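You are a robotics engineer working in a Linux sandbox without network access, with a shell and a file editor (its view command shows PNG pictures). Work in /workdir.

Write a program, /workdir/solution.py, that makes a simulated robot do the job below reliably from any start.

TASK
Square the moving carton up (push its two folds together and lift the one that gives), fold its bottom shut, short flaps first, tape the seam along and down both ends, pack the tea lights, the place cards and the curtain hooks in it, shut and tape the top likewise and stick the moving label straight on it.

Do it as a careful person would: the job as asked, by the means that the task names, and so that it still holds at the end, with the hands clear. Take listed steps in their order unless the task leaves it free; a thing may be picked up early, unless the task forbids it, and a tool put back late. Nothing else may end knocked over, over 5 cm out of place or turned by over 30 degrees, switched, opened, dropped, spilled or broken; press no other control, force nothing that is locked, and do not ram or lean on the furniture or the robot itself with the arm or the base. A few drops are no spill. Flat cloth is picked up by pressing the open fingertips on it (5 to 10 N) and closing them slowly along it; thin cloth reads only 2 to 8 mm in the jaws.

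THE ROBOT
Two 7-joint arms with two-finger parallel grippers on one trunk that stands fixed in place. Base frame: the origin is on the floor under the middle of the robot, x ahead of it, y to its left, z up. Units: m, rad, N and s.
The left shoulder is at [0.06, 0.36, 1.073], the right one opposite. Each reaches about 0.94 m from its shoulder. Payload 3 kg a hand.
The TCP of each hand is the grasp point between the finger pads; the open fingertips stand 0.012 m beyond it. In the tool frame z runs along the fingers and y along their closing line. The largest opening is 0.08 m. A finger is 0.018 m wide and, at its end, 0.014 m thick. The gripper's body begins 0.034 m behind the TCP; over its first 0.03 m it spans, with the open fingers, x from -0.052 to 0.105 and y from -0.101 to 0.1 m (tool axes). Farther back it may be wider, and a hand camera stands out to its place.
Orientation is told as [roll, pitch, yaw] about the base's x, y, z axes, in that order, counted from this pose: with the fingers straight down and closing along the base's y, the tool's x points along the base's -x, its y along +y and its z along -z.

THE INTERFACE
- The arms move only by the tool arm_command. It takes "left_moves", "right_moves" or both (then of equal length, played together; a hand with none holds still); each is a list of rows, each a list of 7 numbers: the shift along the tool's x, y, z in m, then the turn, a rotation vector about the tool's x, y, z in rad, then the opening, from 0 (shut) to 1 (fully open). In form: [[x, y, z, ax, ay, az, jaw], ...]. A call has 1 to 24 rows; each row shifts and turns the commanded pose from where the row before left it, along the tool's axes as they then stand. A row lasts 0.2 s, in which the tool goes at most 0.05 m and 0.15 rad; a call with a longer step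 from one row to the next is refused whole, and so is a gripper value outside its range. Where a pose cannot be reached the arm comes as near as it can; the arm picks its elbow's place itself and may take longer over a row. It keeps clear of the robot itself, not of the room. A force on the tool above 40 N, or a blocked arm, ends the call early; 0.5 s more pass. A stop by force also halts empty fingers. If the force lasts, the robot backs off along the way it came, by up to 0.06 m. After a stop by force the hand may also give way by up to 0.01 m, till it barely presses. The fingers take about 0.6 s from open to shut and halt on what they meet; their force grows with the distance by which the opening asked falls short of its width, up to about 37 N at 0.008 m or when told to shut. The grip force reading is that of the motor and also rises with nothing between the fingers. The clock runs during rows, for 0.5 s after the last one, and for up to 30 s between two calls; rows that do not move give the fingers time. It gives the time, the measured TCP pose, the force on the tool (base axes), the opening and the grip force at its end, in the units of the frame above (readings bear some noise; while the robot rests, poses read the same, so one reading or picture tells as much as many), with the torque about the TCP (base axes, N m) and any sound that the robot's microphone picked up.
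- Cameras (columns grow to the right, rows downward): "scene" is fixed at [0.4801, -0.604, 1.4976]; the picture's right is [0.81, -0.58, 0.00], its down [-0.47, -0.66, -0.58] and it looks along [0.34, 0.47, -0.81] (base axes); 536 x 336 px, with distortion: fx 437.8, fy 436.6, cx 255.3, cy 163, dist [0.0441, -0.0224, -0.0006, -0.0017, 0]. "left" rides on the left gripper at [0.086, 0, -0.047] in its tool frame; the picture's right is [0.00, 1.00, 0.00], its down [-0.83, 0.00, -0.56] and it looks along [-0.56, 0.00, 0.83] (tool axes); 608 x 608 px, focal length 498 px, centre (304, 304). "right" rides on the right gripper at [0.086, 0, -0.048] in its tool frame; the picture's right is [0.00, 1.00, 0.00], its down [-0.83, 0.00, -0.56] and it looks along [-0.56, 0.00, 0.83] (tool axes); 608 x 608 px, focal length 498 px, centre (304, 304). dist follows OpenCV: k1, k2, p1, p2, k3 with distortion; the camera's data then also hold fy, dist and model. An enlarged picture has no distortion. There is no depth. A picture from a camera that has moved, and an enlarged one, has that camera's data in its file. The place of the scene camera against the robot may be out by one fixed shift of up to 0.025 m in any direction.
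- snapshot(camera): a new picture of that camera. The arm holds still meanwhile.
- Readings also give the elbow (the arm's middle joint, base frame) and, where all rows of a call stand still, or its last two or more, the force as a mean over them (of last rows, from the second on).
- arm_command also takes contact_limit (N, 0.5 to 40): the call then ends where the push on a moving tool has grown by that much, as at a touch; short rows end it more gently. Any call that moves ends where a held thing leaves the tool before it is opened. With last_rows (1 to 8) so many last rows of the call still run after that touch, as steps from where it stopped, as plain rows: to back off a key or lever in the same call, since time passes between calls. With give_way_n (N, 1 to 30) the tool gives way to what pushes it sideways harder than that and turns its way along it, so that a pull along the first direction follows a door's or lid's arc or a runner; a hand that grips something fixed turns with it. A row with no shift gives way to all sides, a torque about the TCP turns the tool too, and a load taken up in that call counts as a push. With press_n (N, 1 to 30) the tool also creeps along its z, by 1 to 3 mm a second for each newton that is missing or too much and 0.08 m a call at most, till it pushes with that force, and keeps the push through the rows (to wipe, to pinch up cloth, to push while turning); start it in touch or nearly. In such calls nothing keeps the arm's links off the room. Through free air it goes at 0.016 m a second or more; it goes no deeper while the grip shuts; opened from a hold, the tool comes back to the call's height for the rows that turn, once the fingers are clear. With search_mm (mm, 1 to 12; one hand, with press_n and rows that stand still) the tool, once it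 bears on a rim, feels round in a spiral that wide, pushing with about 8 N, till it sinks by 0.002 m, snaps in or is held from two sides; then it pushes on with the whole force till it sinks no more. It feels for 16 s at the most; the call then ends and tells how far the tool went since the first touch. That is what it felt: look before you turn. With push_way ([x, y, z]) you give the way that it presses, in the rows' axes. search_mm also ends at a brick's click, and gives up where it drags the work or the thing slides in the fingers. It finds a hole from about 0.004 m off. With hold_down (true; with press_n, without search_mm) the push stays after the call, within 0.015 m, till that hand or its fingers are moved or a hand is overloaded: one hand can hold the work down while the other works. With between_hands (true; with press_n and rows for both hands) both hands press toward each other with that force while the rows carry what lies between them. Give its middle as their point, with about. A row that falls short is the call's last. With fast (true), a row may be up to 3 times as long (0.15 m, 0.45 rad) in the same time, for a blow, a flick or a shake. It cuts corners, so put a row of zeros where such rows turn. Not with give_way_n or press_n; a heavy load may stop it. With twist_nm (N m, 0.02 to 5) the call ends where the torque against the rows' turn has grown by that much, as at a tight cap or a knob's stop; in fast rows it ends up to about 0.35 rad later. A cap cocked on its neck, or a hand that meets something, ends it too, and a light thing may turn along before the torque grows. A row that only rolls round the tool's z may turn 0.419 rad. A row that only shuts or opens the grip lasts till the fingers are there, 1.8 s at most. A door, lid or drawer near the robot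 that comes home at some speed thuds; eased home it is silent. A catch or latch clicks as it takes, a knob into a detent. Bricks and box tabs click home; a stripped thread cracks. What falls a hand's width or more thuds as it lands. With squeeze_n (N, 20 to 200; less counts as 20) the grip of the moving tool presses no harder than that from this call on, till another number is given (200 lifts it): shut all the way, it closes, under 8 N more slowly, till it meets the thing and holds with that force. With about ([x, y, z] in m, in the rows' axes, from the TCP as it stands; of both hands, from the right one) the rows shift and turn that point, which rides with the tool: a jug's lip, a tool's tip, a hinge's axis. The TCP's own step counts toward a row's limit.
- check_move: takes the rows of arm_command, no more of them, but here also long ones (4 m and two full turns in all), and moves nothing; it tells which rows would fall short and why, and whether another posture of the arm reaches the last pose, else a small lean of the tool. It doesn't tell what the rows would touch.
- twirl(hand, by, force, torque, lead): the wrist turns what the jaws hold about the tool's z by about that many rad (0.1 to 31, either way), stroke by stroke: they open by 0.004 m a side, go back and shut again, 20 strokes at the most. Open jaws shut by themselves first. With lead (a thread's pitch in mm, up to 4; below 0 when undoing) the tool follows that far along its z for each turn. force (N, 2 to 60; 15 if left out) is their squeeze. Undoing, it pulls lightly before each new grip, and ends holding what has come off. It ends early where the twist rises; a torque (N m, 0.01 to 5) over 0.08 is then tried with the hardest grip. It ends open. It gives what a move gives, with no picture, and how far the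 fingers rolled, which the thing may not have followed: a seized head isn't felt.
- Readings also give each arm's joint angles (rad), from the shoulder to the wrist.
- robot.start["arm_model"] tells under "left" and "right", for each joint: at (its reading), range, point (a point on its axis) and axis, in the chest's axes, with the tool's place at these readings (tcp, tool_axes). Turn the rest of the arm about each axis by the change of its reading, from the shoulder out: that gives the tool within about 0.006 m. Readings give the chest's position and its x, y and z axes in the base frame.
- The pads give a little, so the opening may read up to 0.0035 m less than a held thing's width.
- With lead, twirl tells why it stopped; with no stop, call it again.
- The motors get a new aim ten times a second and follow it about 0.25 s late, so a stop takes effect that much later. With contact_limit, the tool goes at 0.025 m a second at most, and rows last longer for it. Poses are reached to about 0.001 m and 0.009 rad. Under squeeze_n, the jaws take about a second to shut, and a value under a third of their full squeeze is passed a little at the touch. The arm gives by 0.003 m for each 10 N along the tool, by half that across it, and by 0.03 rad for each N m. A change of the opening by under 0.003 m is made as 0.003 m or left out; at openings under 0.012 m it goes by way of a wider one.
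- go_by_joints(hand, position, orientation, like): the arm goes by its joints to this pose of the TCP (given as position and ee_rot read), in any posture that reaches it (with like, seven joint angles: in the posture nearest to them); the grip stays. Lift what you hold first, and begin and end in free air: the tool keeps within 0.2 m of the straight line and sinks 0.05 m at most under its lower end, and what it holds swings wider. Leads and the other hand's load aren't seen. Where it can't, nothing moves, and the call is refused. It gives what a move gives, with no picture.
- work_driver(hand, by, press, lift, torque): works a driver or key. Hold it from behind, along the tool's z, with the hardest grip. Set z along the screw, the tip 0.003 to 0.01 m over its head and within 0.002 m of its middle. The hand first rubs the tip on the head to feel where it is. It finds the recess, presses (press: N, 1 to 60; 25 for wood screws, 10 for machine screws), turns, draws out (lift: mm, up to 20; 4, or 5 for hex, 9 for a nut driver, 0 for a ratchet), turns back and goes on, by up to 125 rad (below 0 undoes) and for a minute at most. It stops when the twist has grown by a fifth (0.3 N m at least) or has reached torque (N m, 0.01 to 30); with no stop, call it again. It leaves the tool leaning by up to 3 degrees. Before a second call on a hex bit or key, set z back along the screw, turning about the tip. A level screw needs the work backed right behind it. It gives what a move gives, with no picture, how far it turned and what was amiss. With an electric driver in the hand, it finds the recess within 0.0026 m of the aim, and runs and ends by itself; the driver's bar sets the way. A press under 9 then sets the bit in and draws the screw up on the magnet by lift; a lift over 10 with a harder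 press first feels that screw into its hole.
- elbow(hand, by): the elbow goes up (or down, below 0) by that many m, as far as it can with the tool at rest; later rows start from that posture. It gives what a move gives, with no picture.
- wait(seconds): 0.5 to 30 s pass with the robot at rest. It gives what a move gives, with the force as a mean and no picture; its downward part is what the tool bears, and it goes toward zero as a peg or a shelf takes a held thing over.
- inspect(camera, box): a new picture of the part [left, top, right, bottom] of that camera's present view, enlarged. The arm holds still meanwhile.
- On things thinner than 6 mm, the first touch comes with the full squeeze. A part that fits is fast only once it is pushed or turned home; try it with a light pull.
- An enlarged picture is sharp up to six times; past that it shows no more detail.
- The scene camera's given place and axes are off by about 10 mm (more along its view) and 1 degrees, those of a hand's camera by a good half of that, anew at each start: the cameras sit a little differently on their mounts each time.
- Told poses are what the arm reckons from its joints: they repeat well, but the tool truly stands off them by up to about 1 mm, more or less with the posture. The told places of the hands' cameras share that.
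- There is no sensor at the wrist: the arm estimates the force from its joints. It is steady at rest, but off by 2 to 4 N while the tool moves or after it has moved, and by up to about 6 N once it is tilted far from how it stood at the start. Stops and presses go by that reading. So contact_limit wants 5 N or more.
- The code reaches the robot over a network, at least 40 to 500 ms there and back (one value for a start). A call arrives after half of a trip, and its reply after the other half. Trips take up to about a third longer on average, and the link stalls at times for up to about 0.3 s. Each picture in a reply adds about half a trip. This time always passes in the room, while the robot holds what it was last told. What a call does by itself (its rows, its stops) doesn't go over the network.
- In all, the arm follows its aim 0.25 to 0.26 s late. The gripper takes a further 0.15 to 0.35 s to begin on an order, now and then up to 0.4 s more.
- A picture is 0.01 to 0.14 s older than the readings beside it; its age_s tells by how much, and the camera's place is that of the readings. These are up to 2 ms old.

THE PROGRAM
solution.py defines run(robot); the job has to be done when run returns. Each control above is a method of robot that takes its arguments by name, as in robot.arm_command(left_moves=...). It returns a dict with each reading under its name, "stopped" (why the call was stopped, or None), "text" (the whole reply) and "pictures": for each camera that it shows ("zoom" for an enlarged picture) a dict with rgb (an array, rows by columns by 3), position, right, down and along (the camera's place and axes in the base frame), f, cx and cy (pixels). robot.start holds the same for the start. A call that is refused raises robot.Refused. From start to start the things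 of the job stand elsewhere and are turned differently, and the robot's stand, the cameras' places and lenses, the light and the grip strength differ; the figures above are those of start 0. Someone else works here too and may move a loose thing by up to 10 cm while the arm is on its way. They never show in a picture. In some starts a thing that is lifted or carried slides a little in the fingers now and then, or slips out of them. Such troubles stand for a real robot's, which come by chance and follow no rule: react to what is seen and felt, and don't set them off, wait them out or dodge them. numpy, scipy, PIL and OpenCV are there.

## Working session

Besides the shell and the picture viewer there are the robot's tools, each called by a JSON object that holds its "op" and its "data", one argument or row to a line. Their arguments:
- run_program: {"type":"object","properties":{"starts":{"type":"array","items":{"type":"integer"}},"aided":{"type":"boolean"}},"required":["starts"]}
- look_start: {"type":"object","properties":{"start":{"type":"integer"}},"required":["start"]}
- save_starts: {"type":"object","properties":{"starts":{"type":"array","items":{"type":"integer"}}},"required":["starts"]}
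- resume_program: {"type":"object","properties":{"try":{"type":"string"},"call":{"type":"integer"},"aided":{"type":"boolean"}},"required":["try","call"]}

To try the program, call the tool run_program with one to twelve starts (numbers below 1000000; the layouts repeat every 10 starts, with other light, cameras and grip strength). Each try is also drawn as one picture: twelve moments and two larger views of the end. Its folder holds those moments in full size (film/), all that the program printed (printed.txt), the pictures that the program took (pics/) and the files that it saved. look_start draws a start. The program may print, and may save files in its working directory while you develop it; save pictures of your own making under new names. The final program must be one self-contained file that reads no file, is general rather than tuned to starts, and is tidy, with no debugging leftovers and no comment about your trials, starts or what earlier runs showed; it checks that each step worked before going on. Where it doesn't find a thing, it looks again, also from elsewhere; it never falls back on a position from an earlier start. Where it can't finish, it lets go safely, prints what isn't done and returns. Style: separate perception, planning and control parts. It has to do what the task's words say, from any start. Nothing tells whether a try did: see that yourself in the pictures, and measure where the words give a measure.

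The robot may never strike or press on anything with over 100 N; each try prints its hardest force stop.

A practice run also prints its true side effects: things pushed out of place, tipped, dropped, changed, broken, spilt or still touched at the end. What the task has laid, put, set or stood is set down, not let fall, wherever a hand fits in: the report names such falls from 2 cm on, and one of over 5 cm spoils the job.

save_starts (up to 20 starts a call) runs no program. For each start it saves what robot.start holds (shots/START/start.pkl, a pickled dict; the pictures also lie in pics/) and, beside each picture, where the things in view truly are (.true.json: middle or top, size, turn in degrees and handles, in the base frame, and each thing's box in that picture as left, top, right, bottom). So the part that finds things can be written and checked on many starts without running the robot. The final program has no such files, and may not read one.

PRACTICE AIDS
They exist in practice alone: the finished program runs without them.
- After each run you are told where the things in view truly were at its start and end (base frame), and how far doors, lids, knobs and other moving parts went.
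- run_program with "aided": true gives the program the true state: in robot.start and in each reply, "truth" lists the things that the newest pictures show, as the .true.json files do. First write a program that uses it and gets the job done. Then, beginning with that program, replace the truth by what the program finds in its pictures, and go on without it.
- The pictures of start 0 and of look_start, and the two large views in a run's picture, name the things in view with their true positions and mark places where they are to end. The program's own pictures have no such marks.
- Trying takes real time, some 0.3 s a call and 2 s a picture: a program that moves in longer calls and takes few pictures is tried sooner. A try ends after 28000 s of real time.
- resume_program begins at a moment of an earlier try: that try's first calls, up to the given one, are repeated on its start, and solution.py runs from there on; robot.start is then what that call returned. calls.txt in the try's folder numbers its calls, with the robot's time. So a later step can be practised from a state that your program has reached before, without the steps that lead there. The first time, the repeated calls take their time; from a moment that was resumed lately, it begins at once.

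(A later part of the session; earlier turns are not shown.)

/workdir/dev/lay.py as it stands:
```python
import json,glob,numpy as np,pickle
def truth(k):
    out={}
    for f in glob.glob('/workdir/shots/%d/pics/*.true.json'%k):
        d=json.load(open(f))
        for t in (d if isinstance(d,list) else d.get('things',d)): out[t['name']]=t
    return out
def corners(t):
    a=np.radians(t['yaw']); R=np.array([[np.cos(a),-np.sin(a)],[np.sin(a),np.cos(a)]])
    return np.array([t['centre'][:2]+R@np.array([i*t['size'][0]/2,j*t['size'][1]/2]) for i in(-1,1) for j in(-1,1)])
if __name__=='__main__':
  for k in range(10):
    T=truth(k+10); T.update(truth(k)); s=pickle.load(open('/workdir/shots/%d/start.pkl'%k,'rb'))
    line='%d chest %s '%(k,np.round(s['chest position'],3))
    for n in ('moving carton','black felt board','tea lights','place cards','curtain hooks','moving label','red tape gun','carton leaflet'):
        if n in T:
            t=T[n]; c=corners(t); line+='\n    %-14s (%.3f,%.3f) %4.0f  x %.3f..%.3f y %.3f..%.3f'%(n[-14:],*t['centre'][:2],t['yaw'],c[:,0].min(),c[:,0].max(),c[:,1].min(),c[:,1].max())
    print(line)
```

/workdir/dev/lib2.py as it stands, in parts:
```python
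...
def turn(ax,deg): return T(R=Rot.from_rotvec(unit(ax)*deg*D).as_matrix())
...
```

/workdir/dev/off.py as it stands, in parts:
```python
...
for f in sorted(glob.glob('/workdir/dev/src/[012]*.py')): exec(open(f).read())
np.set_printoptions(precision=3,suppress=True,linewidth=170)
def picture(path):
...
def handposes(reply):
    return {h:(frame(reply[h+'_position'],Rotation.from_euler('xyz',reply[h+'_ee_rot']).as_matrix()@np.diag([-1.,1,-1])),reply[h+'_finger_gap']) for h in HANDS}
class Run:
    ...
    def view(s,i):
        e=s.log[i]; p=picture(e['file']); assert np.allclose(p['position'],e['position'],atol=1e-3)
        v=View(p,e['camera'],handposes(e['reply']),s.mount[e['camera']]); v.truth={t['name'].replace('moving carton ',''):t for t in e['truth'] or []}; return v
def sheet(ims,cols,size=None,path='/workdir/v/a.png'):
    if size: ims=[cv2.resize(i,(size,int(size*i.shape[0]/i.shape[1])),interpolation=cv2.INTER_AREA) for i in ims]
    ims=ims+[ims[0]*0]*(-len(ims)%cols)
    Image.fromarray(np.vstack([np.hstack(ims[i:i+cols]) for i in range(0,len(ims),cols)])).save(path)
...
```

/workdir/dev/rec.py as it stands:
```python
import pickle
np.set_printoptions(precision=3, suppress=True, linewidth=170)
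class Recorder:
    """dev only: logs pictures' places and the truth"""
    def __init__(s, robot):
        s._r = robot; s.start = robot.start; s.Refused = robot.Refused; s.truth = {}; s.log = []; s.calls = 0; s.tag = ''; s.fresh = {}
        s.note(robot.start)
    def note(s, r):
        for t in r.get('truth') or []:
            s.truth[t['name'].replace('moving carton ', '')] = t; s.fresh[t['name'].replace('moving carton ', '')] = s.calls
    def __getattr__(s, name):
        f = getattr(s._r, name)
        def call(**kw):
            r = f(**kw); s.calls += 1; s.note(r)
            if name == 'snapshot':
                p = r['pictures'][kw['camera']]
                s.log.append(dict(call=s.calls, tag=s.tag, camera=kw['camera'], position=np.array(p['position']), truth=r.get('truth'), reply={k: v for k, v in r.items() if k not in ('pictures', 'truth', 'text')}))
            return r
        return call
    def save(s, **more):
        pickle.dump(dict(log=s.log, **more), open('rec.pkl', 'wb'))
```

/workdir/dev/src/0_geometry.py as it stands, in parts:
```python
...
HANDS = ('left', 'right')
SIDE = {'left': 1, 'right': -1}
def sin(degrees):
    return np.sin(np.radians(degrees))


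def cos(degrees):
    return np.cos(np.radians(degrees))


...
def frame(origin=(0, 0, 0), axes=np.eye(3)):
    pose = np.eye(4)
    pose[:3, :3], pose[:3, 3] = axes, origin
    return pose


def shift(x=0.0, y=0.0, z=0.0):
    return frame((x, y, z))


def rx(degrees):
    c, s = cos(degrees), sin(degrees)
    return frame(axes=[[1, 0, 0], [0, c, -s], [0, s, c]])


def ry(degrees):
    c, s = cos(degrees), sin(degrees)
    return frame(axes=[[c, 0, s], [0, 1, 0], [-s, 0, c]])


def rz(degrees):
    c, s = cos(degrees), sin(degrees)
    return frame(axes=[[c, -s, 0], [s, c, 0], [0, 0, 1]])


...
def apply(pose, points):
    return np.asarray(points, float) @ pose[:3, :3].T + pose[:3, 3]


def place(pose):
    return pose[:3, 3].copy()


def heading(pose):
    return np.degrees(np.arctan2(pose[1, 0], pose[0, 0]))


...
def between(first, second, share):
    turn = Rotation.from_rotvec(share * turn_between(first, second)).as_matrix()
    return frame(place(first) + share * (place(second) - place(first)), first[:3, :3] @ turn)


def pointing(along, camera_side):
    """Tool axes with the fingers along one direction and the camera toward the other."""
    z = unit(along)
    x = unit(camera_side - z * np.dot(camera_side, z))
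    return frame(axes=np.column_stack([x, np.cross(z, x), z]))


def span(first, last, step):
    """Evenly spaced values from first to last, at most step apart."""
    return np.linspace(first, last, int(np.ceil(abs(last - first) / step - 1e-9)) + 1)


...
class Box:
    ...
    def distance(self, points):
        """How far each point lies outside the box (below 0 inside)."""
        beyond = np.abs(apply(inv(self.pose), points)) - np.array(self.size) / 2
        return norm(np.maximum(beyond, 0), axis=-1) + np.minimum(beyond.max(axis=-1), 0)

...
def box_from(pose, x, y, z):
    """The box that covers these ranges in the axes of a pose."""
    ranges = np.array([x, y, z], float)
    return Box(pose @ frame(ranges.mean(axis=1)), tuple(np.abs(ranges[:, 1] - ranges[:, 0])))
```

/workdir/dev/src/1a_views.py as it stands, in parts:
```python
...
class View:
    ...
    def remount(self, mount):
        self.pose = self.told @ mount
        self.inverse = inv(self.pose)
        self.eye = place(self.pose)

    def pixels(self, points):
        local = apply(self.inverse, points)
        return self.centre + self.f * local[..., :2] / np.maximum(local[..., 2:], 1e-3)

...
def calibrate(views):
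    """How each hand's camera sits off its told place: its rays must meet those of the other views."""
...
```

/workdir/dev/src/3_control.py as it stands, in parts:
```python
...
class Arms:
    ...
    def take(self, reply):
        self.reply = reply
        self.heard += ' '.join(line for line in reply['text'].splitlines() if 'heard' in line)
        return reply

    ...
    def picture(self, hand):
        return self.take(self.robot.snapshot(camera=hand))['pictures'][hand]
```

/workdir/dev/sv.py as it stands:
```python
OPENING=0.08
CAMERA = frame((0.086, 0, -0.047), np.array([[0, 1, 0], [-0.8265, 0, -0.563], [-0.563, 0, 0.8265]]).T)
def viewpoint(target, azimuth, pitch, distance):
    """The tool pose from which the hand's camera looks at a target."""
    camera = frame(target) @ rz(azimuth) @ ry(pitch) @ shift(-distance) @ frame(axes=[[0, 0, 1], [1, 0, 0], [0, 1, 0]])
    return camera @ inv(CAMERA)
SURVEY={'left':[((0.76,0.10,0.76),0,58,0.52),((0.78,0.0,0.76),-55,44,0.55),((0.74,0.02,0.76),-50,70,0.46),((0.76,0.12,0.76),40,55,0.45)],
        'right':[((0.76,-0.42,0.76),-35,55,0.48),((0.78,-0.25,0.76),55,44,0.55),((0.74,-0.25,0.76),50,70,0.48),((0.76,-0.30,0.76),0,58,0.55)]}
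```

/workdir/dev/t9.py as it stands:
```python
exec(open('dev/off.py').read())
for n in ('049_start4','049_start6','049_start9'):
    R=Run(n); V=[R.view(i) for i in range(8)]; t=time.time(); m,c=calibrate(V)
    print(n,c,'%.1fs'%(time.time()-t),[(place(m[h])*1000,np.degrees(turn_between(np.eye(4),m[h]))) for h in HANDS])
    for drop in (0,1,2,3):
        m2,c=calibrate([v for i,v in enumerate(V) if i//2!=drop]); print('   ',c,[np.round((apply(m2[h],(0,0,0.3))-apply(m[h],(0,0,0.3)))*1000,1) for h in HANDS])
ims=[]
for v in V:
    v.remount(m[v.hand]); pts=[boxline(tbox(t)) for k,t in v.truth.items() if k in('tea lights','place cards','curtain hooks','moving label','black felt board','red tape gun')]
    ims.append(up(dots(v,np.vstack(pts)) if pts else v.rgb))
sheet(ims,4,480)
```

```bash
cd /workdir; python3 - <<'EOF'
import re
p='dev/rec.py'; s=open(p).read()
s=s.replace("r = f(**kw); s.calls += 1; s.note(r)","r = f(**kw); s.calls += 1; s.note(r)\n            if 'left_position' in r: s.last = r").replace("for k, v in r.items() if k not in ('pictures', 'truth', 'text')","for k, v in s.last.items() if k not in ('pictures', 'truth', 'text', 'arm_model')").replace("s.note(robot.start)","s.note(robot.start); s.last = robot.start")
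open(p,'w').write(s)
p='dev/src/3_control.py'; s=open(p).read()
s=s.replace("return self.take(self.robot.snapshot(camera=hand))['pictures'][hand]","return self.robot.snapshot(camera=hand)['pictures'][hand]")
open(p,'w').write(s)
p='dev/off.py'; s=open(p).read()
s=s.replace("handposes(e['reply']),","handposes(e['reply']) if 'left_position' in e['reply'] else {h:(viewpoint(*SURVEY[h][i//2]),0.08) for h in HANDS},")
s=s.replace("np.set_printoptions","if 'SURVEY' not in globals(): exec(open('/workdir/dev/sv.py').read())\nnp.set_printoptions")
open(p,'w').write(s)
EOF
python3 dev/t9.py
```

```text
049_start4 782 1.4s [(array([-5.851,  3.174, 17.532]), array([-0.005, -0.275, -0.104])), (array([ 3.204, -0.037,  1.454]), array([-0.186,  0.541, -0.691]))]
    392 [array([-0.1,  0.2,  0.1]), array([ 0.7, -0.8, -0.7])]
    506 [array([-0.2,  0.9, -1.5]), array([ 0.4,  0.9, -1.2])]
    417 [array([-0.6, -2.8,  0.1]), array([ 0.2, -1.5,  1.9])]
    337 [array([ 1.9, -0.9,  0.6]), array([ 0.3,  1.6, -1.6])]
049_start6 1068 1.4s [(array([-2.955,  1.512, -6.625]), array([ 0.549, -0.28 ,  0.147])), (array([-2.264, -0.985,  3.339]), array([ 0.142, -0.168, -0.25 ]))]
    605 [array([0.2, 0. , 0.4]), array([ 0.8, -0.1, -0.2])]
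    534 [array([ 0.2, -2.8,  6.2]), array([-1.8,  1.7, -1.1])]
    538 [array([-1.3, -5.9, -0.9]), array([ 0.2,  2. , -4. ])]
    563 [array([-0. ,  0. , -0.6]), array([ 0.3, -0.1, -0.3])]
049_start9 920 1.4s [(array([-1.228,  3.377, 10.943]), array([0.085, 0.354, 0.592])), (array([-1.14 ,  3.287, -4.627]), array([ 0.474, -0.25 ,  0.127]))]
    524 [array([ 0.2,  1. , -2.9]), array([-1.1, -3.3,  1.2])]
    458 [array([-0.6,  1.3, -3.1]), array([ 0.6,  2.6, -4.1])]
    449 [array([-1.3, -5.1,  2.3]), array([ 0.3, -0.6,  2. ])]
    506 [array([ 0.6,  0.5, -2.6]), array([ 0. , -1.1,  0.3])]
```

View /workdir/v/a.png

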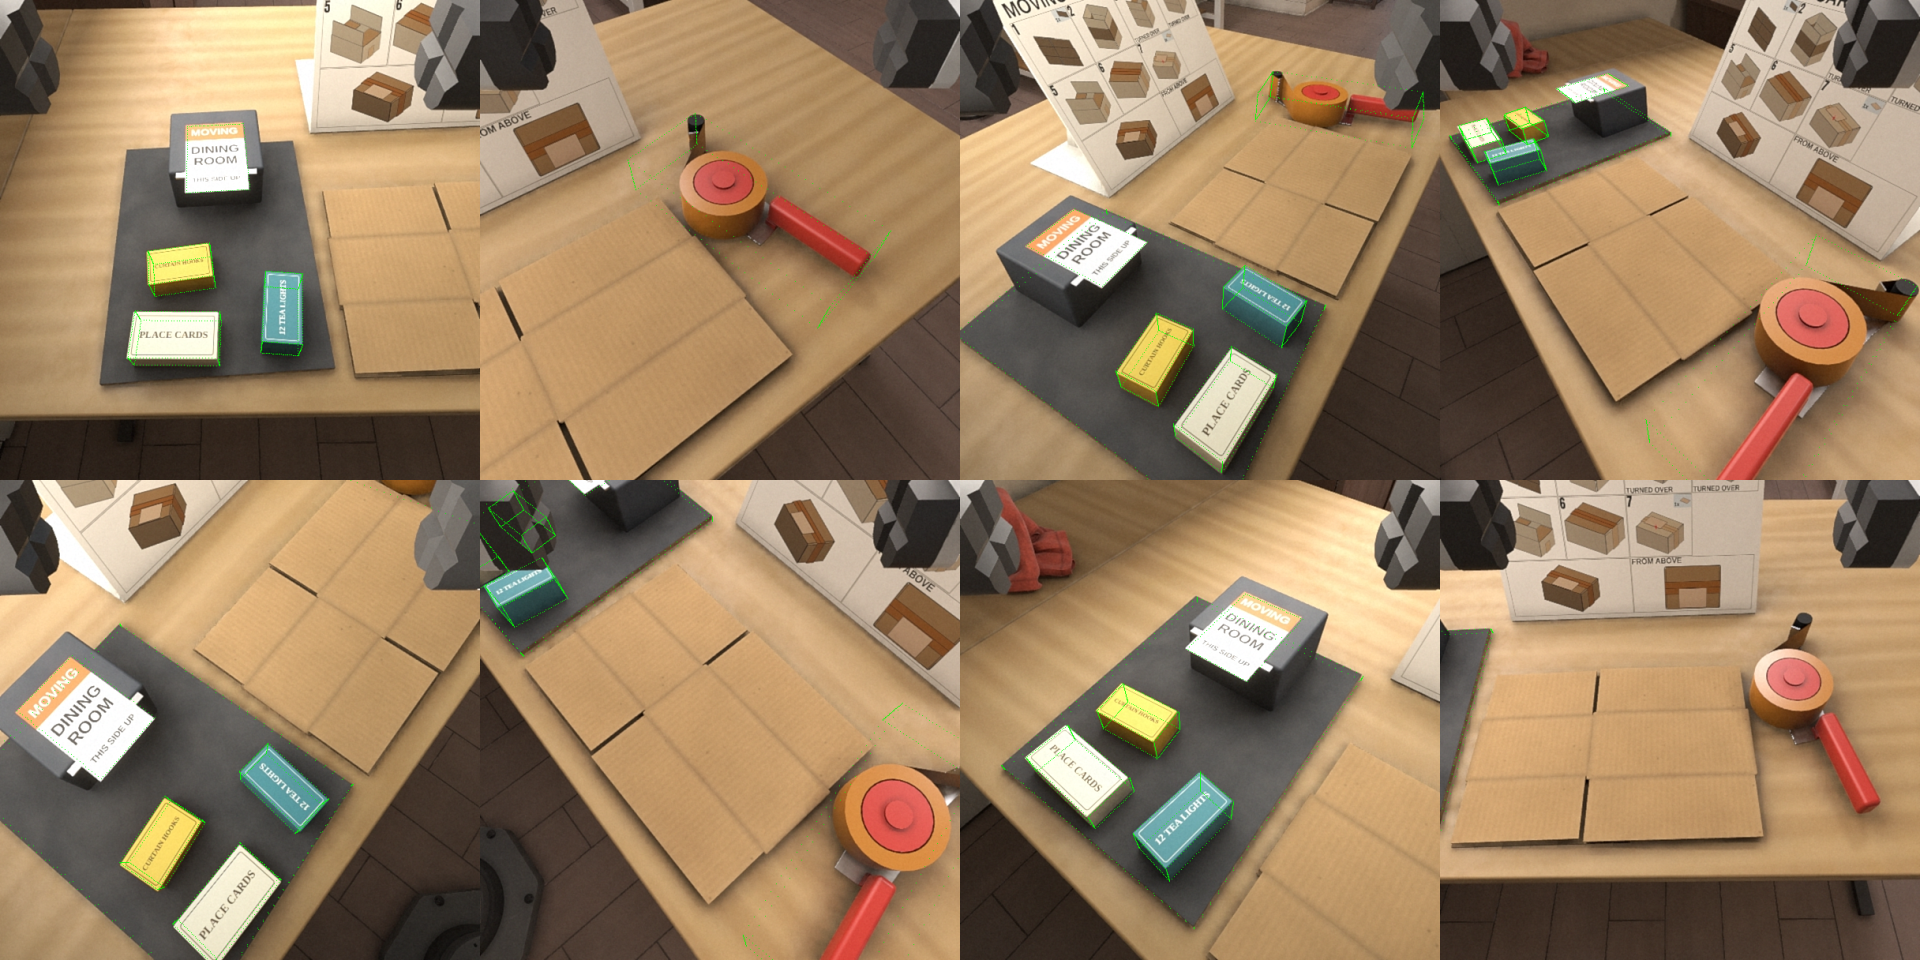

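```bash
cd /workdir; cat > dev/t8.py <<'EOF'
exec(open('dev/off.py').read())
def gortho(v,G,z,res=0.0004):
    xs=np.arange(0.03,-0.14,-res); ys=np.arange(0.03,-0.315,-res)
    A,B=np.meshgrid(xs,ys,indexing='ij')
    uv=v.pixels(apply(G,np.stack([A,B,A*0+z],-1))).astype(np.float32)
    im=cv2.remap(v.rgb,uv[...,0],uv[...,1],cv2.INTER_CUBIC)
    for x in np.arange(0.02,-0.139,-0.02): r=int(round((0.03-x)/res)); im[r,::3]=(0,255,255); cv2.putText(im,'%.2f'%x,(0,r),0,0.35,(0,255,255),1)
    for y in np.arange(0.02,-0.31,-0.02): c=int(round((0.03-y)/res)); im[::3,c]=(0,255,255); cv2.putText(im,'%.2f'%y,(c,10),0,0.35,(0,255,255),1)
    return im
ims=[]
for n,ids in (('049_start9',(1,7)),('049_start6',(1,3))):
    R=Run(n); V=[R.view(i) for i in range(8)]; m,c=calibrate(V)
    t=V[1].truth['red tape gun']; G=frame(t['handles'][0])@rz(t['yaw']-90)@shift(0.04,0.238,0)
    for i in ids: V[i].remount(m['right']); ims.append(gortho(V[i],G,0.024))
sheet(ims,2)
EOF
python3 dev/t8.py
```

```text
(no output)
```

View /workdir/v/a.png

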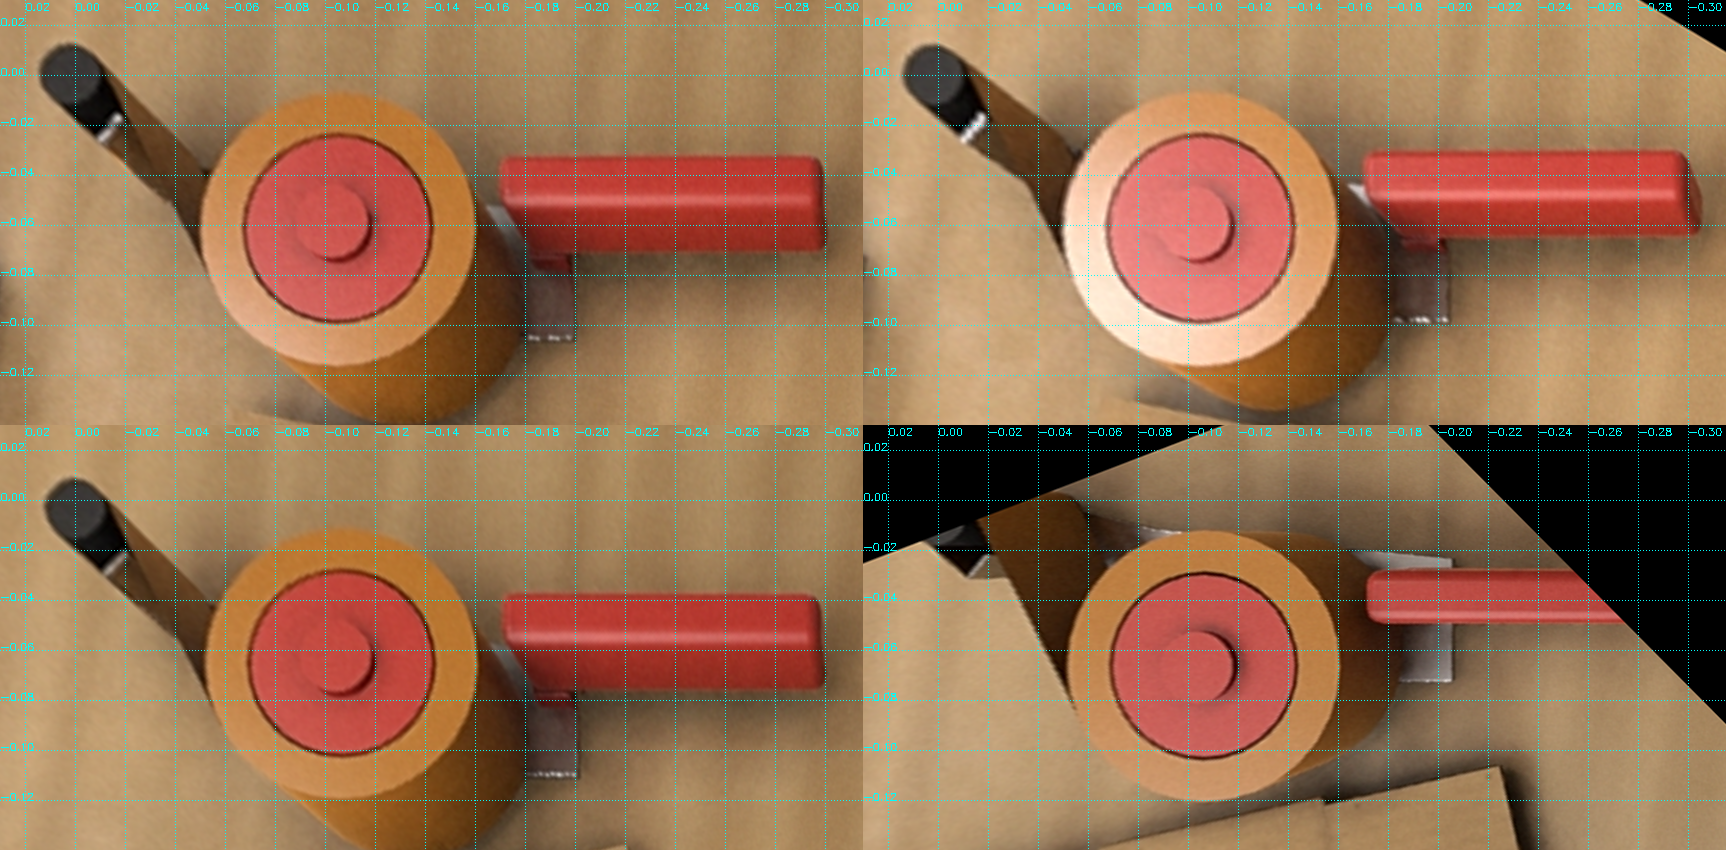

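```bash
cd /workdir; cat > dev/src/0b_models.py <<'EOF'
# ---------------------------------------------------------------------------
# What the things and the hands measure
# ---------------------------------------------------------------------------

TABLE = 0.74
BOARD_SIZE = (0.35, 0.26, 0.009)
BOARD_TOP = TABLE + BOARD_SIZE[2]
PACK_SIZES = {'tea lights': (0.082, 0.042, 0.042), 'place cards': (0.095, 0.052, 0.030),
              'curtain hooks': (0.075, 0.045, 0.034)}
LABEL_SIZE = (0.114, 0.076)
LABEL_HEIGHT = 0.824

# The carton: between the middles of its walls, and from the middle of a wall to its hinges.
LENGTH, WIDTH, FLAP, PLY = 0.223, 0.164, 0.080, 0.0035
LONG_HINGE, SHORT_HINGE, FACE = 0.051, 0.047, 0.049
STANDING, CLOSED = LONG_HINGE + FLAP, LONG_HINGE + PLY / 2
FLAT_WIDTH = 0.383
FLAPS = NEAR, FAR, LEFT, RIGHT = range(4)

# The tape gun, from the middle of its roller; it lies on its side, the handle toward -y.
ROLLER_RADIUS, ROLL_RADIUS, ROLL_CENTRE = 0.012, 0.0545, (-0.0625, -0.1065)
HANDLE = (-0.050, -0.028), (-0.297, -0.168), (-0.017, 0.017)
GUN_HEIGHT = TABLE + 0.029

OPENING, TIP, FINGER = 0.08, 0.012, 0.009
SHOULDER = {hand: np.array([0.06, 0.36 * SIDE[hand], 1.073]) for hand in HANDS}
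CAMERA = shift(0.086, 0, -0.047) @ ry(-34.26) @ rz(90)


def hand_boxes(pose, gap, fingers=True):
    parts = [((-0.027, 0.027), (-0.101, 0.101), (-0.105, -0.034)),
             ((-0.052, 0.0), (-0.018, 0.018), (-0.080, -0.042)),
             ((0.0, 0.112), (-0.018, 0.018), (-0.080, -0.047)),
             ((-0.047, 0.047), (-0.047, 0.047), (-0.300, -0.105))]
    for side in (1, -1) if fingers else ():
        parts.append(((-FINGER, FINGER), (side * gap / 2, side * (gap / 2 + 0.014)), (-0.008, TIP)))
        parts.append(((-0.011, 0.011), (side * gap / 2, side * (gap / 2 + 0.024)), (-0.034, -0.008)))
    return [box_from(pose, *part) for part in parts]


def gun_boxes(pose):
    """Boxes that cover the handle, the roll and the head."""
    roll = [(-ROLL_RADIUS, ROLL_RADIUS), (-0.023, 0.023), (-0.029, 0.029)]
    return ([box_from(pose, *HANDLE), box_from(pose, (-0.05, 0.012), (-0.06, 0.012), (-0.029, 0.026))]
            + [box_from(pose @ shift(*ROLL_CENTRE) @ rz(turn), *roll) for turn in (0, 45, 90, 135)])


def feeder_box(label):
    return box_from(label, (-0.034, 0.086), (-0.060, 0.060), (BOARD_TOP - LABEL_HEIGHT, 0))


def label_box(label):
    return Box(label, (*LABEL_SIZE, 0.0004))


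@dataclass(frozen=True)
class Carton:
    """The opened carton: x runs along its seam and z toward the flaps called upper."""

    pose: np.ndarray
    corner: float = 90.0
    upper: tuple = (0.0, 0.0, 0.0, 0.0)
    lower: tuple = (0.0, 0.0, 0.0, 0.0)

    @property
    def face(self):
        """The middle of the plane in which the upper flaps are hinged."""
        return self.pose @ shift(z=FACE)

    def folded(self, angles):
        return replace(self, upper=tuple(angles.get(flap, old) for flap, old in enumerate(self.upper)))

    def wall(self, flap):
        """A wall's middle, with x along it and y inward, and its length."""
        if flap in (NEAR, FAR):
            side = 1 if flap == FAR else -1
            return self.pose @ shift(side * LENGTH / 2) @ rz(self.corner + 90 - 90 * side), WIDTH
        side = 1 if flap == LEFT else -1
        middle = side * WIDTH / 2 * np.array([cos(self.corner), sin(self.corner)])
        return self.pose @ shift(*middle) @ rz(90 + 90 * side), LENGTH

    def flap_box(self, flap, end=1):
        wall, length = self.wall(flap)
        hinge = SHORT_HINGE if flap in (NEAR, FAR) else LONG_HINGE
        angle = (self.upper if end > 0 else self.lower)[flap]
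        half = length / 2 - (0.0055 if flap in (NEAR, FAR) else 0.0015)
        return box_from(wall @ shift(z=end * hinge) @ rx(-end * angle),
                        (-half, half), (-PLY / 2, PLY / 2), (0, end * FLAP))

    def boxes(self):
        walls = []
        for flap in FLAPS:
            wall, length = self.wall(flap)
            height = 2 * (SHORT_HINGE if flap in (NEAR, FAR) else LONG_HINGE)
            walls.append(Box(wall, (length + (-PLY if flap in (NEAR, FAR) else PLY), PLY, height)))
        return walls + [self.flap_box(flap, end) for end in (1, -1) for flap in FLAPS]


@dataclass
class Scene:
    """What lies on the table besides the carton."""

    table_edge: float
    board: Box
    label: np.ndarray
    gun: np.ndarray
    packs: dict

    def obstacles(self, without=None):
        packs = [box for name, box in self.packs.items() if name != without]
        return [self.board, feeder_box(self.label), label_box(self.label), *gun_boxes(self.gun), *packs]


EOF
cat > dev/src/2_planning.py <<'EOF'
# ---------------------------------------------------------------------------
# Planning
# ---------------------------------------------------------------------------

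GUN_GRIP = shift(-0.039, -0.190) @ pointing(-Z, -Y)
TABLE_BOX = box_from(np.eye(4), (0, 2), (-1, 1), (0, TABLE))


def down(camera_side):
    """The tool with its fingertips at the origin, pointing down."""
    return pointing(-Z, camera_side) @ shift(z=-TIP)


def fingertips(face, x, y, height, lean=0.0, camera_side=Y):
    """The fingertips at a point over a face, the wrist leaning toward the face's +y."""
    return face @ shift(x, y, height) @ rx(-lean) @ down(camera_side)


def raised(pose, height):
    return shift(z=height) @ pose


def viewpoint(target, azimuth, pitch, distance):
    """The tool pose from which the hand's camera looks at a target."""
    camera = frame(target) @ rz(azimuth) @ ry(pitch) @ shift(-distance) @ ry(90) @ rz(90)
    return camera @ inv(CAMERA)


def reach_margin(hand, pose):
    """By how much the arm could stretch further at a pose."""
    wrist = apply(pose, (0, 0, -0.21)) - SHOULDER[hand]
    along = wrist @ pose[:3, 2]
    return 0.719 - np.hypot(along, norm(wrist - along * pose[:3, 2]) - 0.088)


def wrist_can_turn(hand, pose):
    """Whether the last joint allows the camera on this side of a hand that points down."""
    back = SHOULDER[hand] - place(pose)
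    return -195 < (heading(pose) - np.degrees(np.arctan2(back[1], back[0])) + 225) % 360 - 225 < 108


def skin(boxes, step=0.012):
    """Points on the surfaces of boxes."""
    points = []
    for box in boxes:
        half = np.array(box.size) / 2
        grid = np.stack(np.meshgrid(*(span(-h, h, step) for h in half)), axis=-1).reshape(-1, 3)
        points.append(apply(box.pose, grid[(np.abs(grid) > half - 1e-6).any(axis=1)]))
    return np.vstack(points)


def clearance(points, obstacles):
    middle = points.mean(axis=0)
    radius = norm(points - middle, axis=1).max()
    near = [box for box in obstacles if box.distance(middle) < radius + 0.05]
    return min([0.05] + [box.distance(points).min() for box in near])


def best_of(candidates, cost, margins):
    """The candidate whose cost plus shortfall of margins is least; margins come cheapest first."""
    best, least = None, np.inf
    for candidate in sorted(candidates, key=cost):
        total = cost(candidate)
        if total >= least:
            break
        for margin in margins(candidate):
            total += 1000 * min(margin, 0) ** 2 - min(margin, 0)
            if total >= least:
                break
        else:
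            best, least = candidate, total
    return best


# -- squaring up

def fold_grip(middle, length, rise, left_lean, right_lean, roll=0.0):
    """Both hands, each with an edge of its fingertips on one of the carton's two folds."""
    half = np.array([0, cos(rise), -sin(rise)]) * length / 2
    return {'left': middle @ ry(roll) @ frame(half) @ rx(-left_lean) @ down(Y) @ shift(FINGER),
            'right': middle @ frame(-half) @ ry(0.3 * roll) @ rx(right_lean) @ down(Y) @ shift(-FINGER)}


def flat_grip(flat, width, lift=0.0, height=0.0):
    """The hands at the folds of the flat carton, the right one lifted."""
    left, right = 0.0036 + height, 0.0092 + height + lift
    rise = np.degrees(np.arctan2(right - left, width))
    return fold_grip(flat @ shift(z=(left + right) / 2), np.hypot(width, right - left), rise, 9, 12)


def diagonal(corner):
    """The distance between the two folds at this angle between the walls."""
    return np.hypot(LENGTH + WIDTH * cos(corner), WIDTH * sin(corner))


def stand_up_path(flat, spot):
    """From the half-opened carton: lift it, open it further, roll it upright and set it down."""
    start = flat @ shift(z=0.049)
    path = []
    for share, height, corner, rise, left_lean, right_lean, roll in (
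            (0.0, 0.049, 48, 15, 9, 12, 0), (0.0, 0.079, 51, 14, 9, 20, 0), (0.2, 0.149, 54, 10, 20, 30, 0),
            (0.6, 0.199, 59, 5, 40, 45, 0), (1.0, 0.219, 66, 0, 60, 60, 0), (1.0, 0.219, 85, 0, 88, 88, 0),
            (1.0, 0.219, 89, 0, 88, 88, 40), (1.0, 0.199, 93, 0, 88, 88, 70), (1.0, 0.162, 95, 0, 88, 88, 90),
            (1.0, STANDING + 0.001, 95, 0, 88, 88, 90)):
        middle = between(start, spot, share)
        middle[2, 3] = TABLE + height
        path.append(fold_grip(middle, diagonal(corner), rise, left_lean, right_lean, roll))
    return path


def standing_grip(spot, length):
    return fold_grip(spot @ shift(z=STANDING + 0.001), length, 0, 88, 88, 90)


def plan_flat_place(flat, scene):
    """Where near its present place the flat carton can be opened."""
    obstacles, hand = scene.obstacles(), skin(hand_boxes(np.eye(4), 0.048))
    sheet = skin([box_from(np.eye(4), (-0.131, 0.131), (-FLAT_WIDTH / 2, FLAT_WIDTH / 2), (0.004, 0.004))])

    def moved(change):
        return shift(*change[:2]) @ flat @ rz(change[2])

    def margins(change):
        grips = [flat_grip(moved(change), width) for width in (FLAT_WIDTH + 0.011, 0.347)]
        yield moved(change)[0, 3] - scene.table_edge - 0.05
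        yield from (reach_margin(side, grips[1][side]) - 0.012 for side in HANDS)
        yield clearance(apply(moved(change), sheet), obstacles) - 0.006
        yield from (clearance(apply(grip[side], hand), obstacles) - 0.005 for grip in grips for side in HANDS)

    def cost(change):
        size = np.hypot(*change[:2]) + 0.002 * abs(change[2])
        return 0.05 * size + 0.003 * (size > 1e-6)

    changes = itertools.product(span(-0.16, 0.06, 0.01), span(-0.1, 0.1, 0.01), span(-25, 25, 5))
    return moved(best_of(changes, cost, margins))


def plan_standing_spot(work, scene):
    """Where the carton is set down with both hands level at its folds."""
    obstacles, hand = scene.obstacles(), skin(hand_boxes(np.eye(4), 0.048))

    def margins(offset):
        grip = standing_grip(shift(*offset) @ frame(place(work)), diagonal(90) + 0.024)
        yield from (reach_margin(side, grip[side]) - 0.015 for side in HANDS)
        yield from (clearance(apply(grip[side], hand), obstacles) - 0.012 for side in HANDS)

    offsets = itertools.product(span(0, 0.04, 0.02), span(-0.14, 0.1, 0.01))
    return shift(*best_of(offsets, lambda offset: 0.02 * np.hypot(*offset), margins)) @ frame(place(work))


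# -- flaps

def edge_press_path(carton, flap, last_angle):
    """Shut fingertips that ride on a flap's free edge and fold it inward; they also pin the carton."""
    wall, _ = carton.wall(flap)
    short = flap in (NEAR, FAR)
    hinge = wall @ shift(z=SHORT_HINGE if short else LONG_HINGE)
    axes = frame(axes=carton.pose[:3, :3]) @ (rx(25) @ down(Y) if short else down(-X))

    def at(radius, angle):
        height = radius * cos(angle) + 0.002 * sin(angle) + (0.006 if short else 0)
        return frame(apply(hinge, (0, radius * sin(angle), height))) @ axes

    first = carton.upper[flap]
    arc = [at(FLAP - 0.002, angle) for angle in span(first, last_angle, 5)]
    return [raised(arc[0], 0.04), raised(arc[0], 0.009)], arc


def short_flap_hold(face, height=-0.001):
    """The open right hand on the free edges of both short flaps."""
    return fingertips(face, 0, -0.004, height, -27)


def long_flap_push(face, angle):
    """The level left hand on the outside of the left long flap."""
    radius = np.interp(angle, (0, 45, 60, 75), (0.074, 0.055, 0.052, 0.048))
    across = WIDTH / 2 + 0.001 - radius * sin(angle) + 0.002 * cos(angle)
    return fingertips(face, 0, across, 0.002 + radius * cos(angle) + 0.010 * sin(angle), 80)


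def long_flap_hold(face, angle, extra=0.0):
    """The left hand and its jaw across the seam at the near end, a finger on each long flap."""
    pose = face @ shift(-0.075, 0, 0.008 + 0.067 * cos(angle) + extra) @ ry(-25) @ down(-X)
    return pose, min(1.0, (WIDTH + 0.002 - 0.134 * sin(angle)) / OPENING)


def side_hold(face, height):
    """The left hand on the left long flap, beside the path of the tape gun."""
    return fingertips(face, 0.02, 0.048, height + 0.007, 50)


def splay_grip(face, across, height):
    return {hand: fingertips(face, 0, SIDE[hand] * across, height, SIDE[hand] * 20, SIDE[hand] * Y)
            for hand in HANDS}


# -- taping

def gun_at(face, x, height, slant):
    """The gun over the seam, its roller at (x, height), the handle slanting up toward the robot."""
    return face @ shift(x, 0, height) @ ry(slant) @ frame(axes=np.column_stack([-Z, X, -Y]))


END = (LENGTH + PLY) / 2 + ROLLER_RADIUS
TOP = CLOSED - FACE + ROLLER_RADIUS
UPRIGHT, LOW, CUTTING = 87.5, 25.5, 58.0


# -- turning over

def rolled(ground, roll, clear=0.0):
    """The carton rolled away from the robot over a place; at roll 0 its open flaps are down."""
    height = (LENGTH + PLY) / 2 * sin(roll) + max(STANDING * cos(roll), -CLOSED * cos(roll))
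    return ground @ shift(z=height + clear) @ ry(roll)


def wall_grip(ground, roll, clear, gap, second=False):
    """Both hands level against the long walls, for the first or the second quarter turn."""
    spot = apply(rolled(ground, roll, clear), (-0.05, 0, -0.036 if second else 0.022))
    spin = roll - (180 if second else 45)
    lean = 13 * cos(spin)
    across = (WIDTH + PLY) / 2 + gap + FINGER * abs(sin(lean))
    return {hand: frame(spot, ground[:3, :3]) @ ry(spin) @ shift(y=side * across) @ rx(side * lean)
            @ pointing(-side * Y, Z) @ shift(z=-TIP) for hand, side in SIDE.items()}


# -- packing and labelling

PACK_LEAN = 15


def in_carton(face, x, height, tilt=0.0):
    """The right hand inside the carton, the fingertips this far over its floor."""
    return face @ shift(x, 0.002, height - FACE - SHORT_HINGE + PLY / 2) @ ry(tilt) @ rx(PACK_LEAN) @ down(Y)


def label_grip(surface, x, height):
    """The left hand at the near end of a label, one finger over it and one under it."""
    return surface @ shift(x, 0, height) @ ry(-40) @ down(Y)


def label_dab(surface, x, height):
    """The right hand's fingertips across a label."""
    return surface @ shift(x, 0, height + 0.003) @ ry(20) @ down(X)


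def plan_work_place(scene):
    """The place on the table where both arms can do every step on the carton."""
    obstacles, hand = scene.obstacles(), skin(hand_boxes(np.eye(4), 0.04))
    body = skin([box_from(np.eye(4), (-0.13, 0.13), (-0.085, 0.085), (0.0, 0.05))], 0.02)
    bottom, top = (shift(z=height + FACE) for height in (STANDING, CLOSED))
    grips = [wall_grip(np.eye(4), roll, 0, 0.012, second) for roll, second in
             ((0, False), (90, False), (90, True), (135, True), (180, True))]
    poses = {'left': [long_flap_hold(top, 90)[0], side_hold(top, 0), splay_grip(top, 0.055, 0.06)['left'],
                      label_grip(top @ shift(y=0.04), 0.006, 0.09), *(grip['left'] for grip in grips)],
             'right': [gun_at(top, END + 0.012, -0.05, UPRIGHT) @ GUN_GRIP, in_carton(top, -0.047, 0.037, 32),
                       gun_at(bottom, END + 0.012, 0.02, UPRIGHT) @ GUN_GRIP]}

    def ground(spot):
        return shift(*spot[:2], TABLE) @ rz(spot[2])

    def margins(spot):
        yield spot[0] - 0.085 - scene.table_edge
        yield from (reach_margin(side, ground(spot) @ pose) - 0.02 for side in HANDS for pose in poses[side])
        yield clearance(apply(ground(spot), body), obstacles) - 0.04
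        for grip in grips[2:]:
            yield from (clearance(apply(ground(spot) @ grip[side], hand), obstacles) - 0.01 for side in HANDS)

    spots = itertools.product(span(0.62, 0.74, 0.01), span(-0.4, -0.1, 0.01), span(-20, 10, 5))
    return ground(best_of(spots, lambda spot: 0.01 * np.hypot(spot[0] - 0.67, spot[1] + 0.22) + 2e-5 * abs(spot[2]),
                          margins))


EOF
cat > dev/t10.py <<'EOF'
exec(open('dev/off.py').read()); sys.path.insert(0,'dev')
from lay import truth
EDGE=[0.565,0.555,0.55,0.56,0.615,0.565,0.57,0.58,0.545,0.575]
GUN={0:(0.654,-0.504,-11),1:(0.67,-0.53,-12),2:(0.66,-0.60,-5),3:(0.66,-0.56,0),4:(0.71,-0.67,6),5:(0.66,-0.44,-15),6:(0.682,-0.529,10),7:(0.669,-0.662,22),8:(0.67,-0.585,-6),9:(0.683,-0.514,13)}
def scene(k):
    T=truth(k+10); T.update(truth(k)); P=lambda t,d=0: frame(t['centre'])@rz(t['yaw']+d)
    g=GUN[k]; S=Scene(EDGE[k],Box(shift(z=0.0005)@P(T['black felt board'],90),BOARD_SIZE),P(T['moving label'],90),shift(g[0],g[1],GUN_HEIGHT)@rz(g[2]-90)@shift(0.039,0.238),{n:Box(P(T[n]),PACK_SIZES[n]) for n in PACK_SIZES})
    F=P(T['moving carton'],90)@shift(0,-0.08); F[2,3]=TABLE
    return S,F
_best=best_of
def best_of(c,cost,margins):
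    b=_best(c,cost,margins); m=np.array(list(margins(b))); print('     ',np.array(b),'short:',[(i,round(x*1000)) for i,x in enumerate(m) if x<0]); return b
if __name__=='__main__':
  for k in range(10):
    S,F=scene(k); t=time.time(); print(k)
    plan_flat_place(F,S); W=plan_work_place(S); plan_standing_spot(W,S); print('      %.1fs'%(time.time()-t))
EOF
sed -i 's/^CAMERA = .*$//; /^def viewpoint/,/return camera/d; s/^OPENING=0.08//' dev/sv.py; mv dev/src/0_geometry.py dev/src/0a_geometry.py; python3 dev/t10.py
```

```text
0
      [ -0.04  -0.01 -10.  ] short: []
      [ 0.67 -0.22  0.  ] short: []
      [ 0.   -0.14] short: [(3, -3)]
      0.8s
1
      [-0.03 -0.01 -5.  ] short: []
      [ 0.67 -0.22  0.  ] short: []
      [ 0.   -0.14] short: [(3, -4)]
      0.4s
2
      [-0.15  0.    5.  ] short: []
      [ 0.65 -0.24 -5.  ] short: []
      [ 0.  -0.1] short: [(3, -1)]
      3.4s
3
      [  0.     0.03 -10.  ] short: []
      [ 0.67 -0.22  0.  ] short: []
      [ 0.   -0.01] short: [(3, -7)]
      0.8s
4
      [-0.13 -0.01 10.  ] short: [(0, -5), (4, -2)]
      [ 0.68 -0.26 -5.  ] short: [(0, -20), (3, -14), (9, -8), (13, -12), (18, -11)]
      [ 0.   -0.13] short: [(3, 0)]
      3.2s
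5
      [-0.12 -0.01 25.  ] short: []
      [ 0.66 -0.22  0.  ] short: []
      [ 0.   -0.07] short: []
      5.1s
6
      [-0.11  0.01 25.  ] short: []
      [ 0.67 -0.22  0.  ] short: []
      [ 0.   -0.12] short: []
      5.8s
7
      [-0.09  0.   25.  ] short: [(4, -3), (5, -1)]
      [ 0.67 -0.25  0.  ] short: [(10, -3), (12, 0), (18, -3)]
      [ 0.   -0.09] short: [(3, -14)]
      3.7s
8
      [-0.02  0.02  0.  ] short: []
      [ 0.66 -0.22  0.  ] short: []
      [ 0.   -0.07] short: []
      0.2s
9
      [ -0.07  -0.02 -15.  ] short: []
      [ 0.67 -0.22  0.  ] short: []
      [ 0.02 -0.1 ] short: []
      3.4s
```

```bash
cd /workdir; cat > dev/t11.py <<'EOF'
exec(open('dev/t10.py').read().split("if __name__")[0])
def best_of(c,cost,margins):
    b=_best(c,cost,margins); print('   now',np.round(np.array(list(margins((0,0,0))))*1000).astype(int),' best',np.array(b),np.round(np.array(list(margins(b)))*1000).astype(int)); return b
print('edge reachL reachR sheet L0 R0 L1 R1')
for lean in (9,3):
  def flat_grip(flat, width, lift=0.0, height=0.0):
    left, right = 0.0036 + height, 0.0092 + height + lift
    rise = np.degrees(np.arctan2(right - left, width))
    return fold_grip(flat @ shift(z=(left + right) / 2), np.hypot(width, right - left), rise, lean, 12)
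  print(lean)
  for k in range(10): S,F=scene(k); plan_flat_place(F,S)
EOF
python3 dev/t11.py; for r in 005 006 007 008 009; do echo == $r; grep -E "RL|RR|zl" runs/${r}_*/solution.py | head -3 | cut -c1-170; grep SEE runs/${r}_*/printed.txt | tail -1 | cut -c1-150; done
```

```text
edge reachL reachR sheet L0 R0 L1 R1
9
   now [117  13 124  15   0  -8  19  12]  best [ -0.04  -0.01 -10.  ] [ 77   9 200   7   3   1  21  11]
   now [127  11 119  13  -2   4  10  27]  best [-0.03 -0.01 -5.  ] [ 97  15 167  15   5   1   5  18]
   now [155 -44  69  24   4 -16  12 -14]  best [-0.15  0.    5.  ] [  5  88 192  17   1   2   3  24]
   now [114  31  84  32 -13 -16   0 -14]  best [  0.     0.03 -10.  ] [114  15 127  44   9   1  11  25]
   now [ 125 -111   38    5   -5  -16    8   -6]  best [-0.13 -0.01 10.  ] [ -5  14 120  19  -2   3   7  20]
   now [121  78  66   6  -8 -14 -11  -9]  best [-0.12 -0.01 25.  ] [  1 222  96   2  45   3  45  18]
   now [128  67   6   0 -11 -21 -13 -16]  best [-0.11  0.01 25.  ] [ 18 180  39   5  45   0  45  23]
   now [ 92 -46 129   8   4 -16  18 -15]  best [-0.09  0.   25.  ] [  2  90 124   3  -3  -1  18  14]
   now [108 -11 140  16  26 -16  29  -8]  best [-0.02  0.02  0.  ] [ 88  17 164  34   9   2  10  19]
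   now [101  33 110  -3  -6 -20  -1 -16]  best [ -0.07  -0.02 -15.  ] [ 31  33 233   5   3   4   3  25]
3
   now [117   5 124  15   1  -8  20  12]  best [ -0.04  -0.01 -10.  ] [ 77   4 200   7   6   1  28  11]
   now [127   3 119  13  -2   4  11  27]  best [0. 0. 5.] [127  17 100  23   1   3   1  23]
   now [155 -55  69  24   5 -16  13 -14]  best [-0.1  0.  -5. ] [ 55  10 183  14   1   1   0  15]
   now [114  18  84  32   0 -16   6 -14]  best [-0.01  0.03 -5.  ] [104  29 117  35   0   5   0  22]
   now [ 125 -121   38    5   -3  -16   11   -6]  best [-0.12 -0.01 20.  ] [ 5 11 77  1 -3 -2 19 20]
   now [121  66  66   6  -3 -14   0  -9]  best [-0.12 -0.01 25.  ] [  1 204  96   2  45   3  45  18]
   now [128  51   6   0   0 -21   0 -16]  best [ -0.1   0.  -25. ] [ 28  73 196   7   1   4   0  14]
   now [ 92 -55 129   8   8 -16  24 -15]  best [-0.07  0.    0.  ] [ 22   1 195  12   1   7   0  13]
   now [108 -20 140  16  32 -16  32  -8]  best [-0.02  0.02  0.  ] [ 88   7 164  34  10   2  11  19]
   now [101  23 110  -3  -8 -20   3 -16]  best [ -0.08  -0.02 -10.  ] [ 21  51 224   1   1   6   0  28]
== 005
    RL=tool(Q@V(0,-0.3,-1),x=Q@Y); RR=tool(Q@V(0,0.0,-1),x=-Q@Y)
    tipL=lambda p:p-RL[:,2]*0.012
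    A.move(left=(P(0,0.13,0.15),RL,0.6),right=(P(0,-0.29,0.15),RR,0.6))
   SEE {'rw': 2.1, 'lw': 2.1, 'bw': 177.9, 'rbf': -0.0, 'rtf': -0.0, 'lbf': 0.0, 'ltf': 0.0, 'bbf': 0.0, 'btf': 0.0, 'fbf': -0.0} [('moving carton', [
== 006
    RL=tool(Q@V(0.0,0.0,-1),x=Q@Y); RR=tool(Q@V(0,0.0,-1),x=-Q@Y)
    A.move(left=(P(0,0.13,0.15),RL,0.6),right=(P(0,-0.29,0.15),RR,0.6),quiet=True)
    A.move(left=(P(0,0.122,0.03),RL),right=(P(0,-0.288,0.03),RR),quiet=True)
   SEE {'lw': 2.0, 'rw': 2.0, 'bw': 178.0, 'rbf': -0.0, 'lbf': 0.0, 'ltf': 0.0, 'rtf': -0.0, 'bbf': 0.0} [('moving carton', [0.74, -0.119, 0.742], -94
== 007
   SEE {'lw': 2.0, 'rw': 2.0, 'bw': 178.0, 'ltf': 0.0, 'rbf': -0.0, 'rtf': -0.0, 'lbf': 0.0, 'ftf': 0.0} [('moving carton', [0.742, -0.114, 0.742], -9
== 008
    RL=tool(Q@V(0.0,-0.25,-1),x=Q@Y); RR=tool(Q@V(0,-0.25,-1),x=-Q@Y)
    A.move(left=(P(0,0.13,0.15),RL,0.6),right=(P(0,-0.29,0.15),RR,0.6),quiet=True)
    A.move(left=(P(0,0.124,0.03),RL),right=(P(0,-0.284,0.03),RR),quiet=True)
   SEE {'rw': 2.0, 'lw': 2.0, 'bw': 178.0, 'lbf': 0.0, 'rbf': -0.0, 'rtf': -0.0, 'ltf': 0.0, 'bbf': 0.0, 'btf': 0.0, 'fbf': 0.0} [('moving carton', [0
== 009
    RL=tool(Q@V(0.0,-np.tan(9*D),-1),x=Q@Y); RR=tool(Q@V(0,np.tan(15*D),-1),x=-Q@Y)
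    A.move(left=(P(0,0.13,0.15),RL,0.6),right=(P(0,-0.29,0.15),RR,0.6),quiet=True)
    A.move(left=(P(0,0.124,0.03),RL),right=(P(0,-0.287,0.03),RR),quiet=True)
   SEE {'lw': 2.0, 'rw': 2.0, 'bw': 178.0, 'ltf': 0.0, 'rtf': -0.0, 'lbf': 0.0, 'rbf': -0.0, 'btf': 0.0, 'ftf': 0.0} [('moving carton', [0.734, -0.128
```

```bash
cd /workdir; python3 - <<'EOF'
p='dev/src/0b_models.py'; s=open(p).read()
s=s.replace("parts = [((-0.027, 0.027), (-0.101, 0.101), (-0.105, -0.034)),","parts = [((-0.024, 0.024), (-0.101, 0.101), (-0.105, -0.034)),")
s=s.replace("""    roll = [(-ROLL_RADIUS, ROLL_RADIUS), (-0.023, 0.023), (-0.029, 0.029)]
    return ([box_from(pose, *HANDLE), box_from(pose, (-0.05, 0.012), (-0.06, 0.012), (-0.029, 0.026))]
            + [box_from(pose @ shift(*ROLL_CENTRE) @ rz(turn), *roll) for turn in (0, 45, 90, 135)])""",
"""    hub = pose @ shift(*ROLL_CENTRE)
    roll = [box_from(hub @ rz(turn), (-0.052, 0.052), (-0.0215, 0.0215), (-0.029, 0.024))
            for turn in (0, 45, 90, 135)]
    return [box_from(pose, *HANDLE), box_from(pose, (-0.05, 0.012), (-0.06, 0.012), (-0.029, 0.026)),
            Box(hub, (0.028, 0.028, 0.058)), *roll]""")
open(p,'w').write(s)
p='dev/src/2_planning.py'; s=open(p).read()
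s=s.replace("@ ry(0.3 * roll) @ rx(right_lean)","@ ry(0.15 * roll) @ rx(right_lean)")
s=s.replace("obstacles) - 0.005 for grip in grips for side in HANDS)","obstacles) - 0.003 for grip in grips for side in HANDS)")
s=s.replace("""    def margins(offset):
        grip = standing_grip(shift(*offset) @ frame(place(work)), diagonal(90) + 0.024)
""","""    footprint = skin([box_from(np.eye(4), (-0.13, 0.13), (-0.14, 0.14), (0.004, 0.004))], 0.02)

    def margins(offset):
        grip = standing_grip(shift(*offset) @ frame(place(work)), diagonal(90) + 0.024)
        yield clearance(footprint + apply(shift(*offset), place(work)), obstacles) - 0.01
""").replace("""0.048))

    footprint""","""0.048))
    footprint""")
open(p,'w').write(s)
EOF
sed -i 's/for lean in (9,3)/for lean in (9,)/' dev/t11.py; python3 dev/t11.py;  python3 dev/t10.py | awk 'NR%5==4'
```

```text
edge reachL reachR sheet L0 R0 L1 R1
9
   now [117  13 124  15   2  -1  21  19]  best [0. 0. 0.] [117  13 124  15   2  -1  21  19]
   now [127  11 119  13   0  13  12  35]  best [0. 0. 0.] [127  11 119  13   0  13  12  35]
   now [155 -44  69  27   6  -9  14  -7]  best [-0.11 -0.01 15.  ] [ 45  75 117  10   6   1  14  17]
   now [114  31  84  35 -11  -8   2  -7]  best [  0.     0.02 -10.  ] [114  10 125  44  11   1  15  23]
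   now [ 125 -111   38    5   -1   -9   10    1]  best [-0.12 -0.01 15.  ] [ 5 18 93 10 -1  0 20 22]
   now [121  78  66   6  -6  -7  -9  -5]  best [ -0.04  -0.01 -25.  ] [ 81  26 201   4   6   0  18  12]
   now [128  67   6   0  -9 -15 -11  -9]  best [-0.1  0.  -5. ] [ 28 137 122   0   1   0  21  17]
   now [ 92 -46 129  10   9  -9  20  -8]  best [-0.07  0.   20.  ] [ 22  66 122  12   2   0   1  17]
   now [108 -11 140  18  28  -9  31  -1]  best [-0.02  0.01  0.  ] [ 88  11 162  26  12   2  13  18]
   now [101  33 110  -1  -4 -15   1  -9]  best [ -0.07  -0.02 -15.  ] [ 31  33 233   8   5   9   5  30]
      [ 0.   -0.02] short: []
      [ 0.   -0.03] short: []
      [ 0.  -0.1] short: []
      [ 0.   -0.01] short: []
      [ 0.   -0.13] short: []
      [0. 0.] short: []
      [ 0.   -0.03] short: []
      [ 0.   -0.09] short: []
      [ 0.   -0.07] short: []
      [ 0.   -0.03] short: []
```

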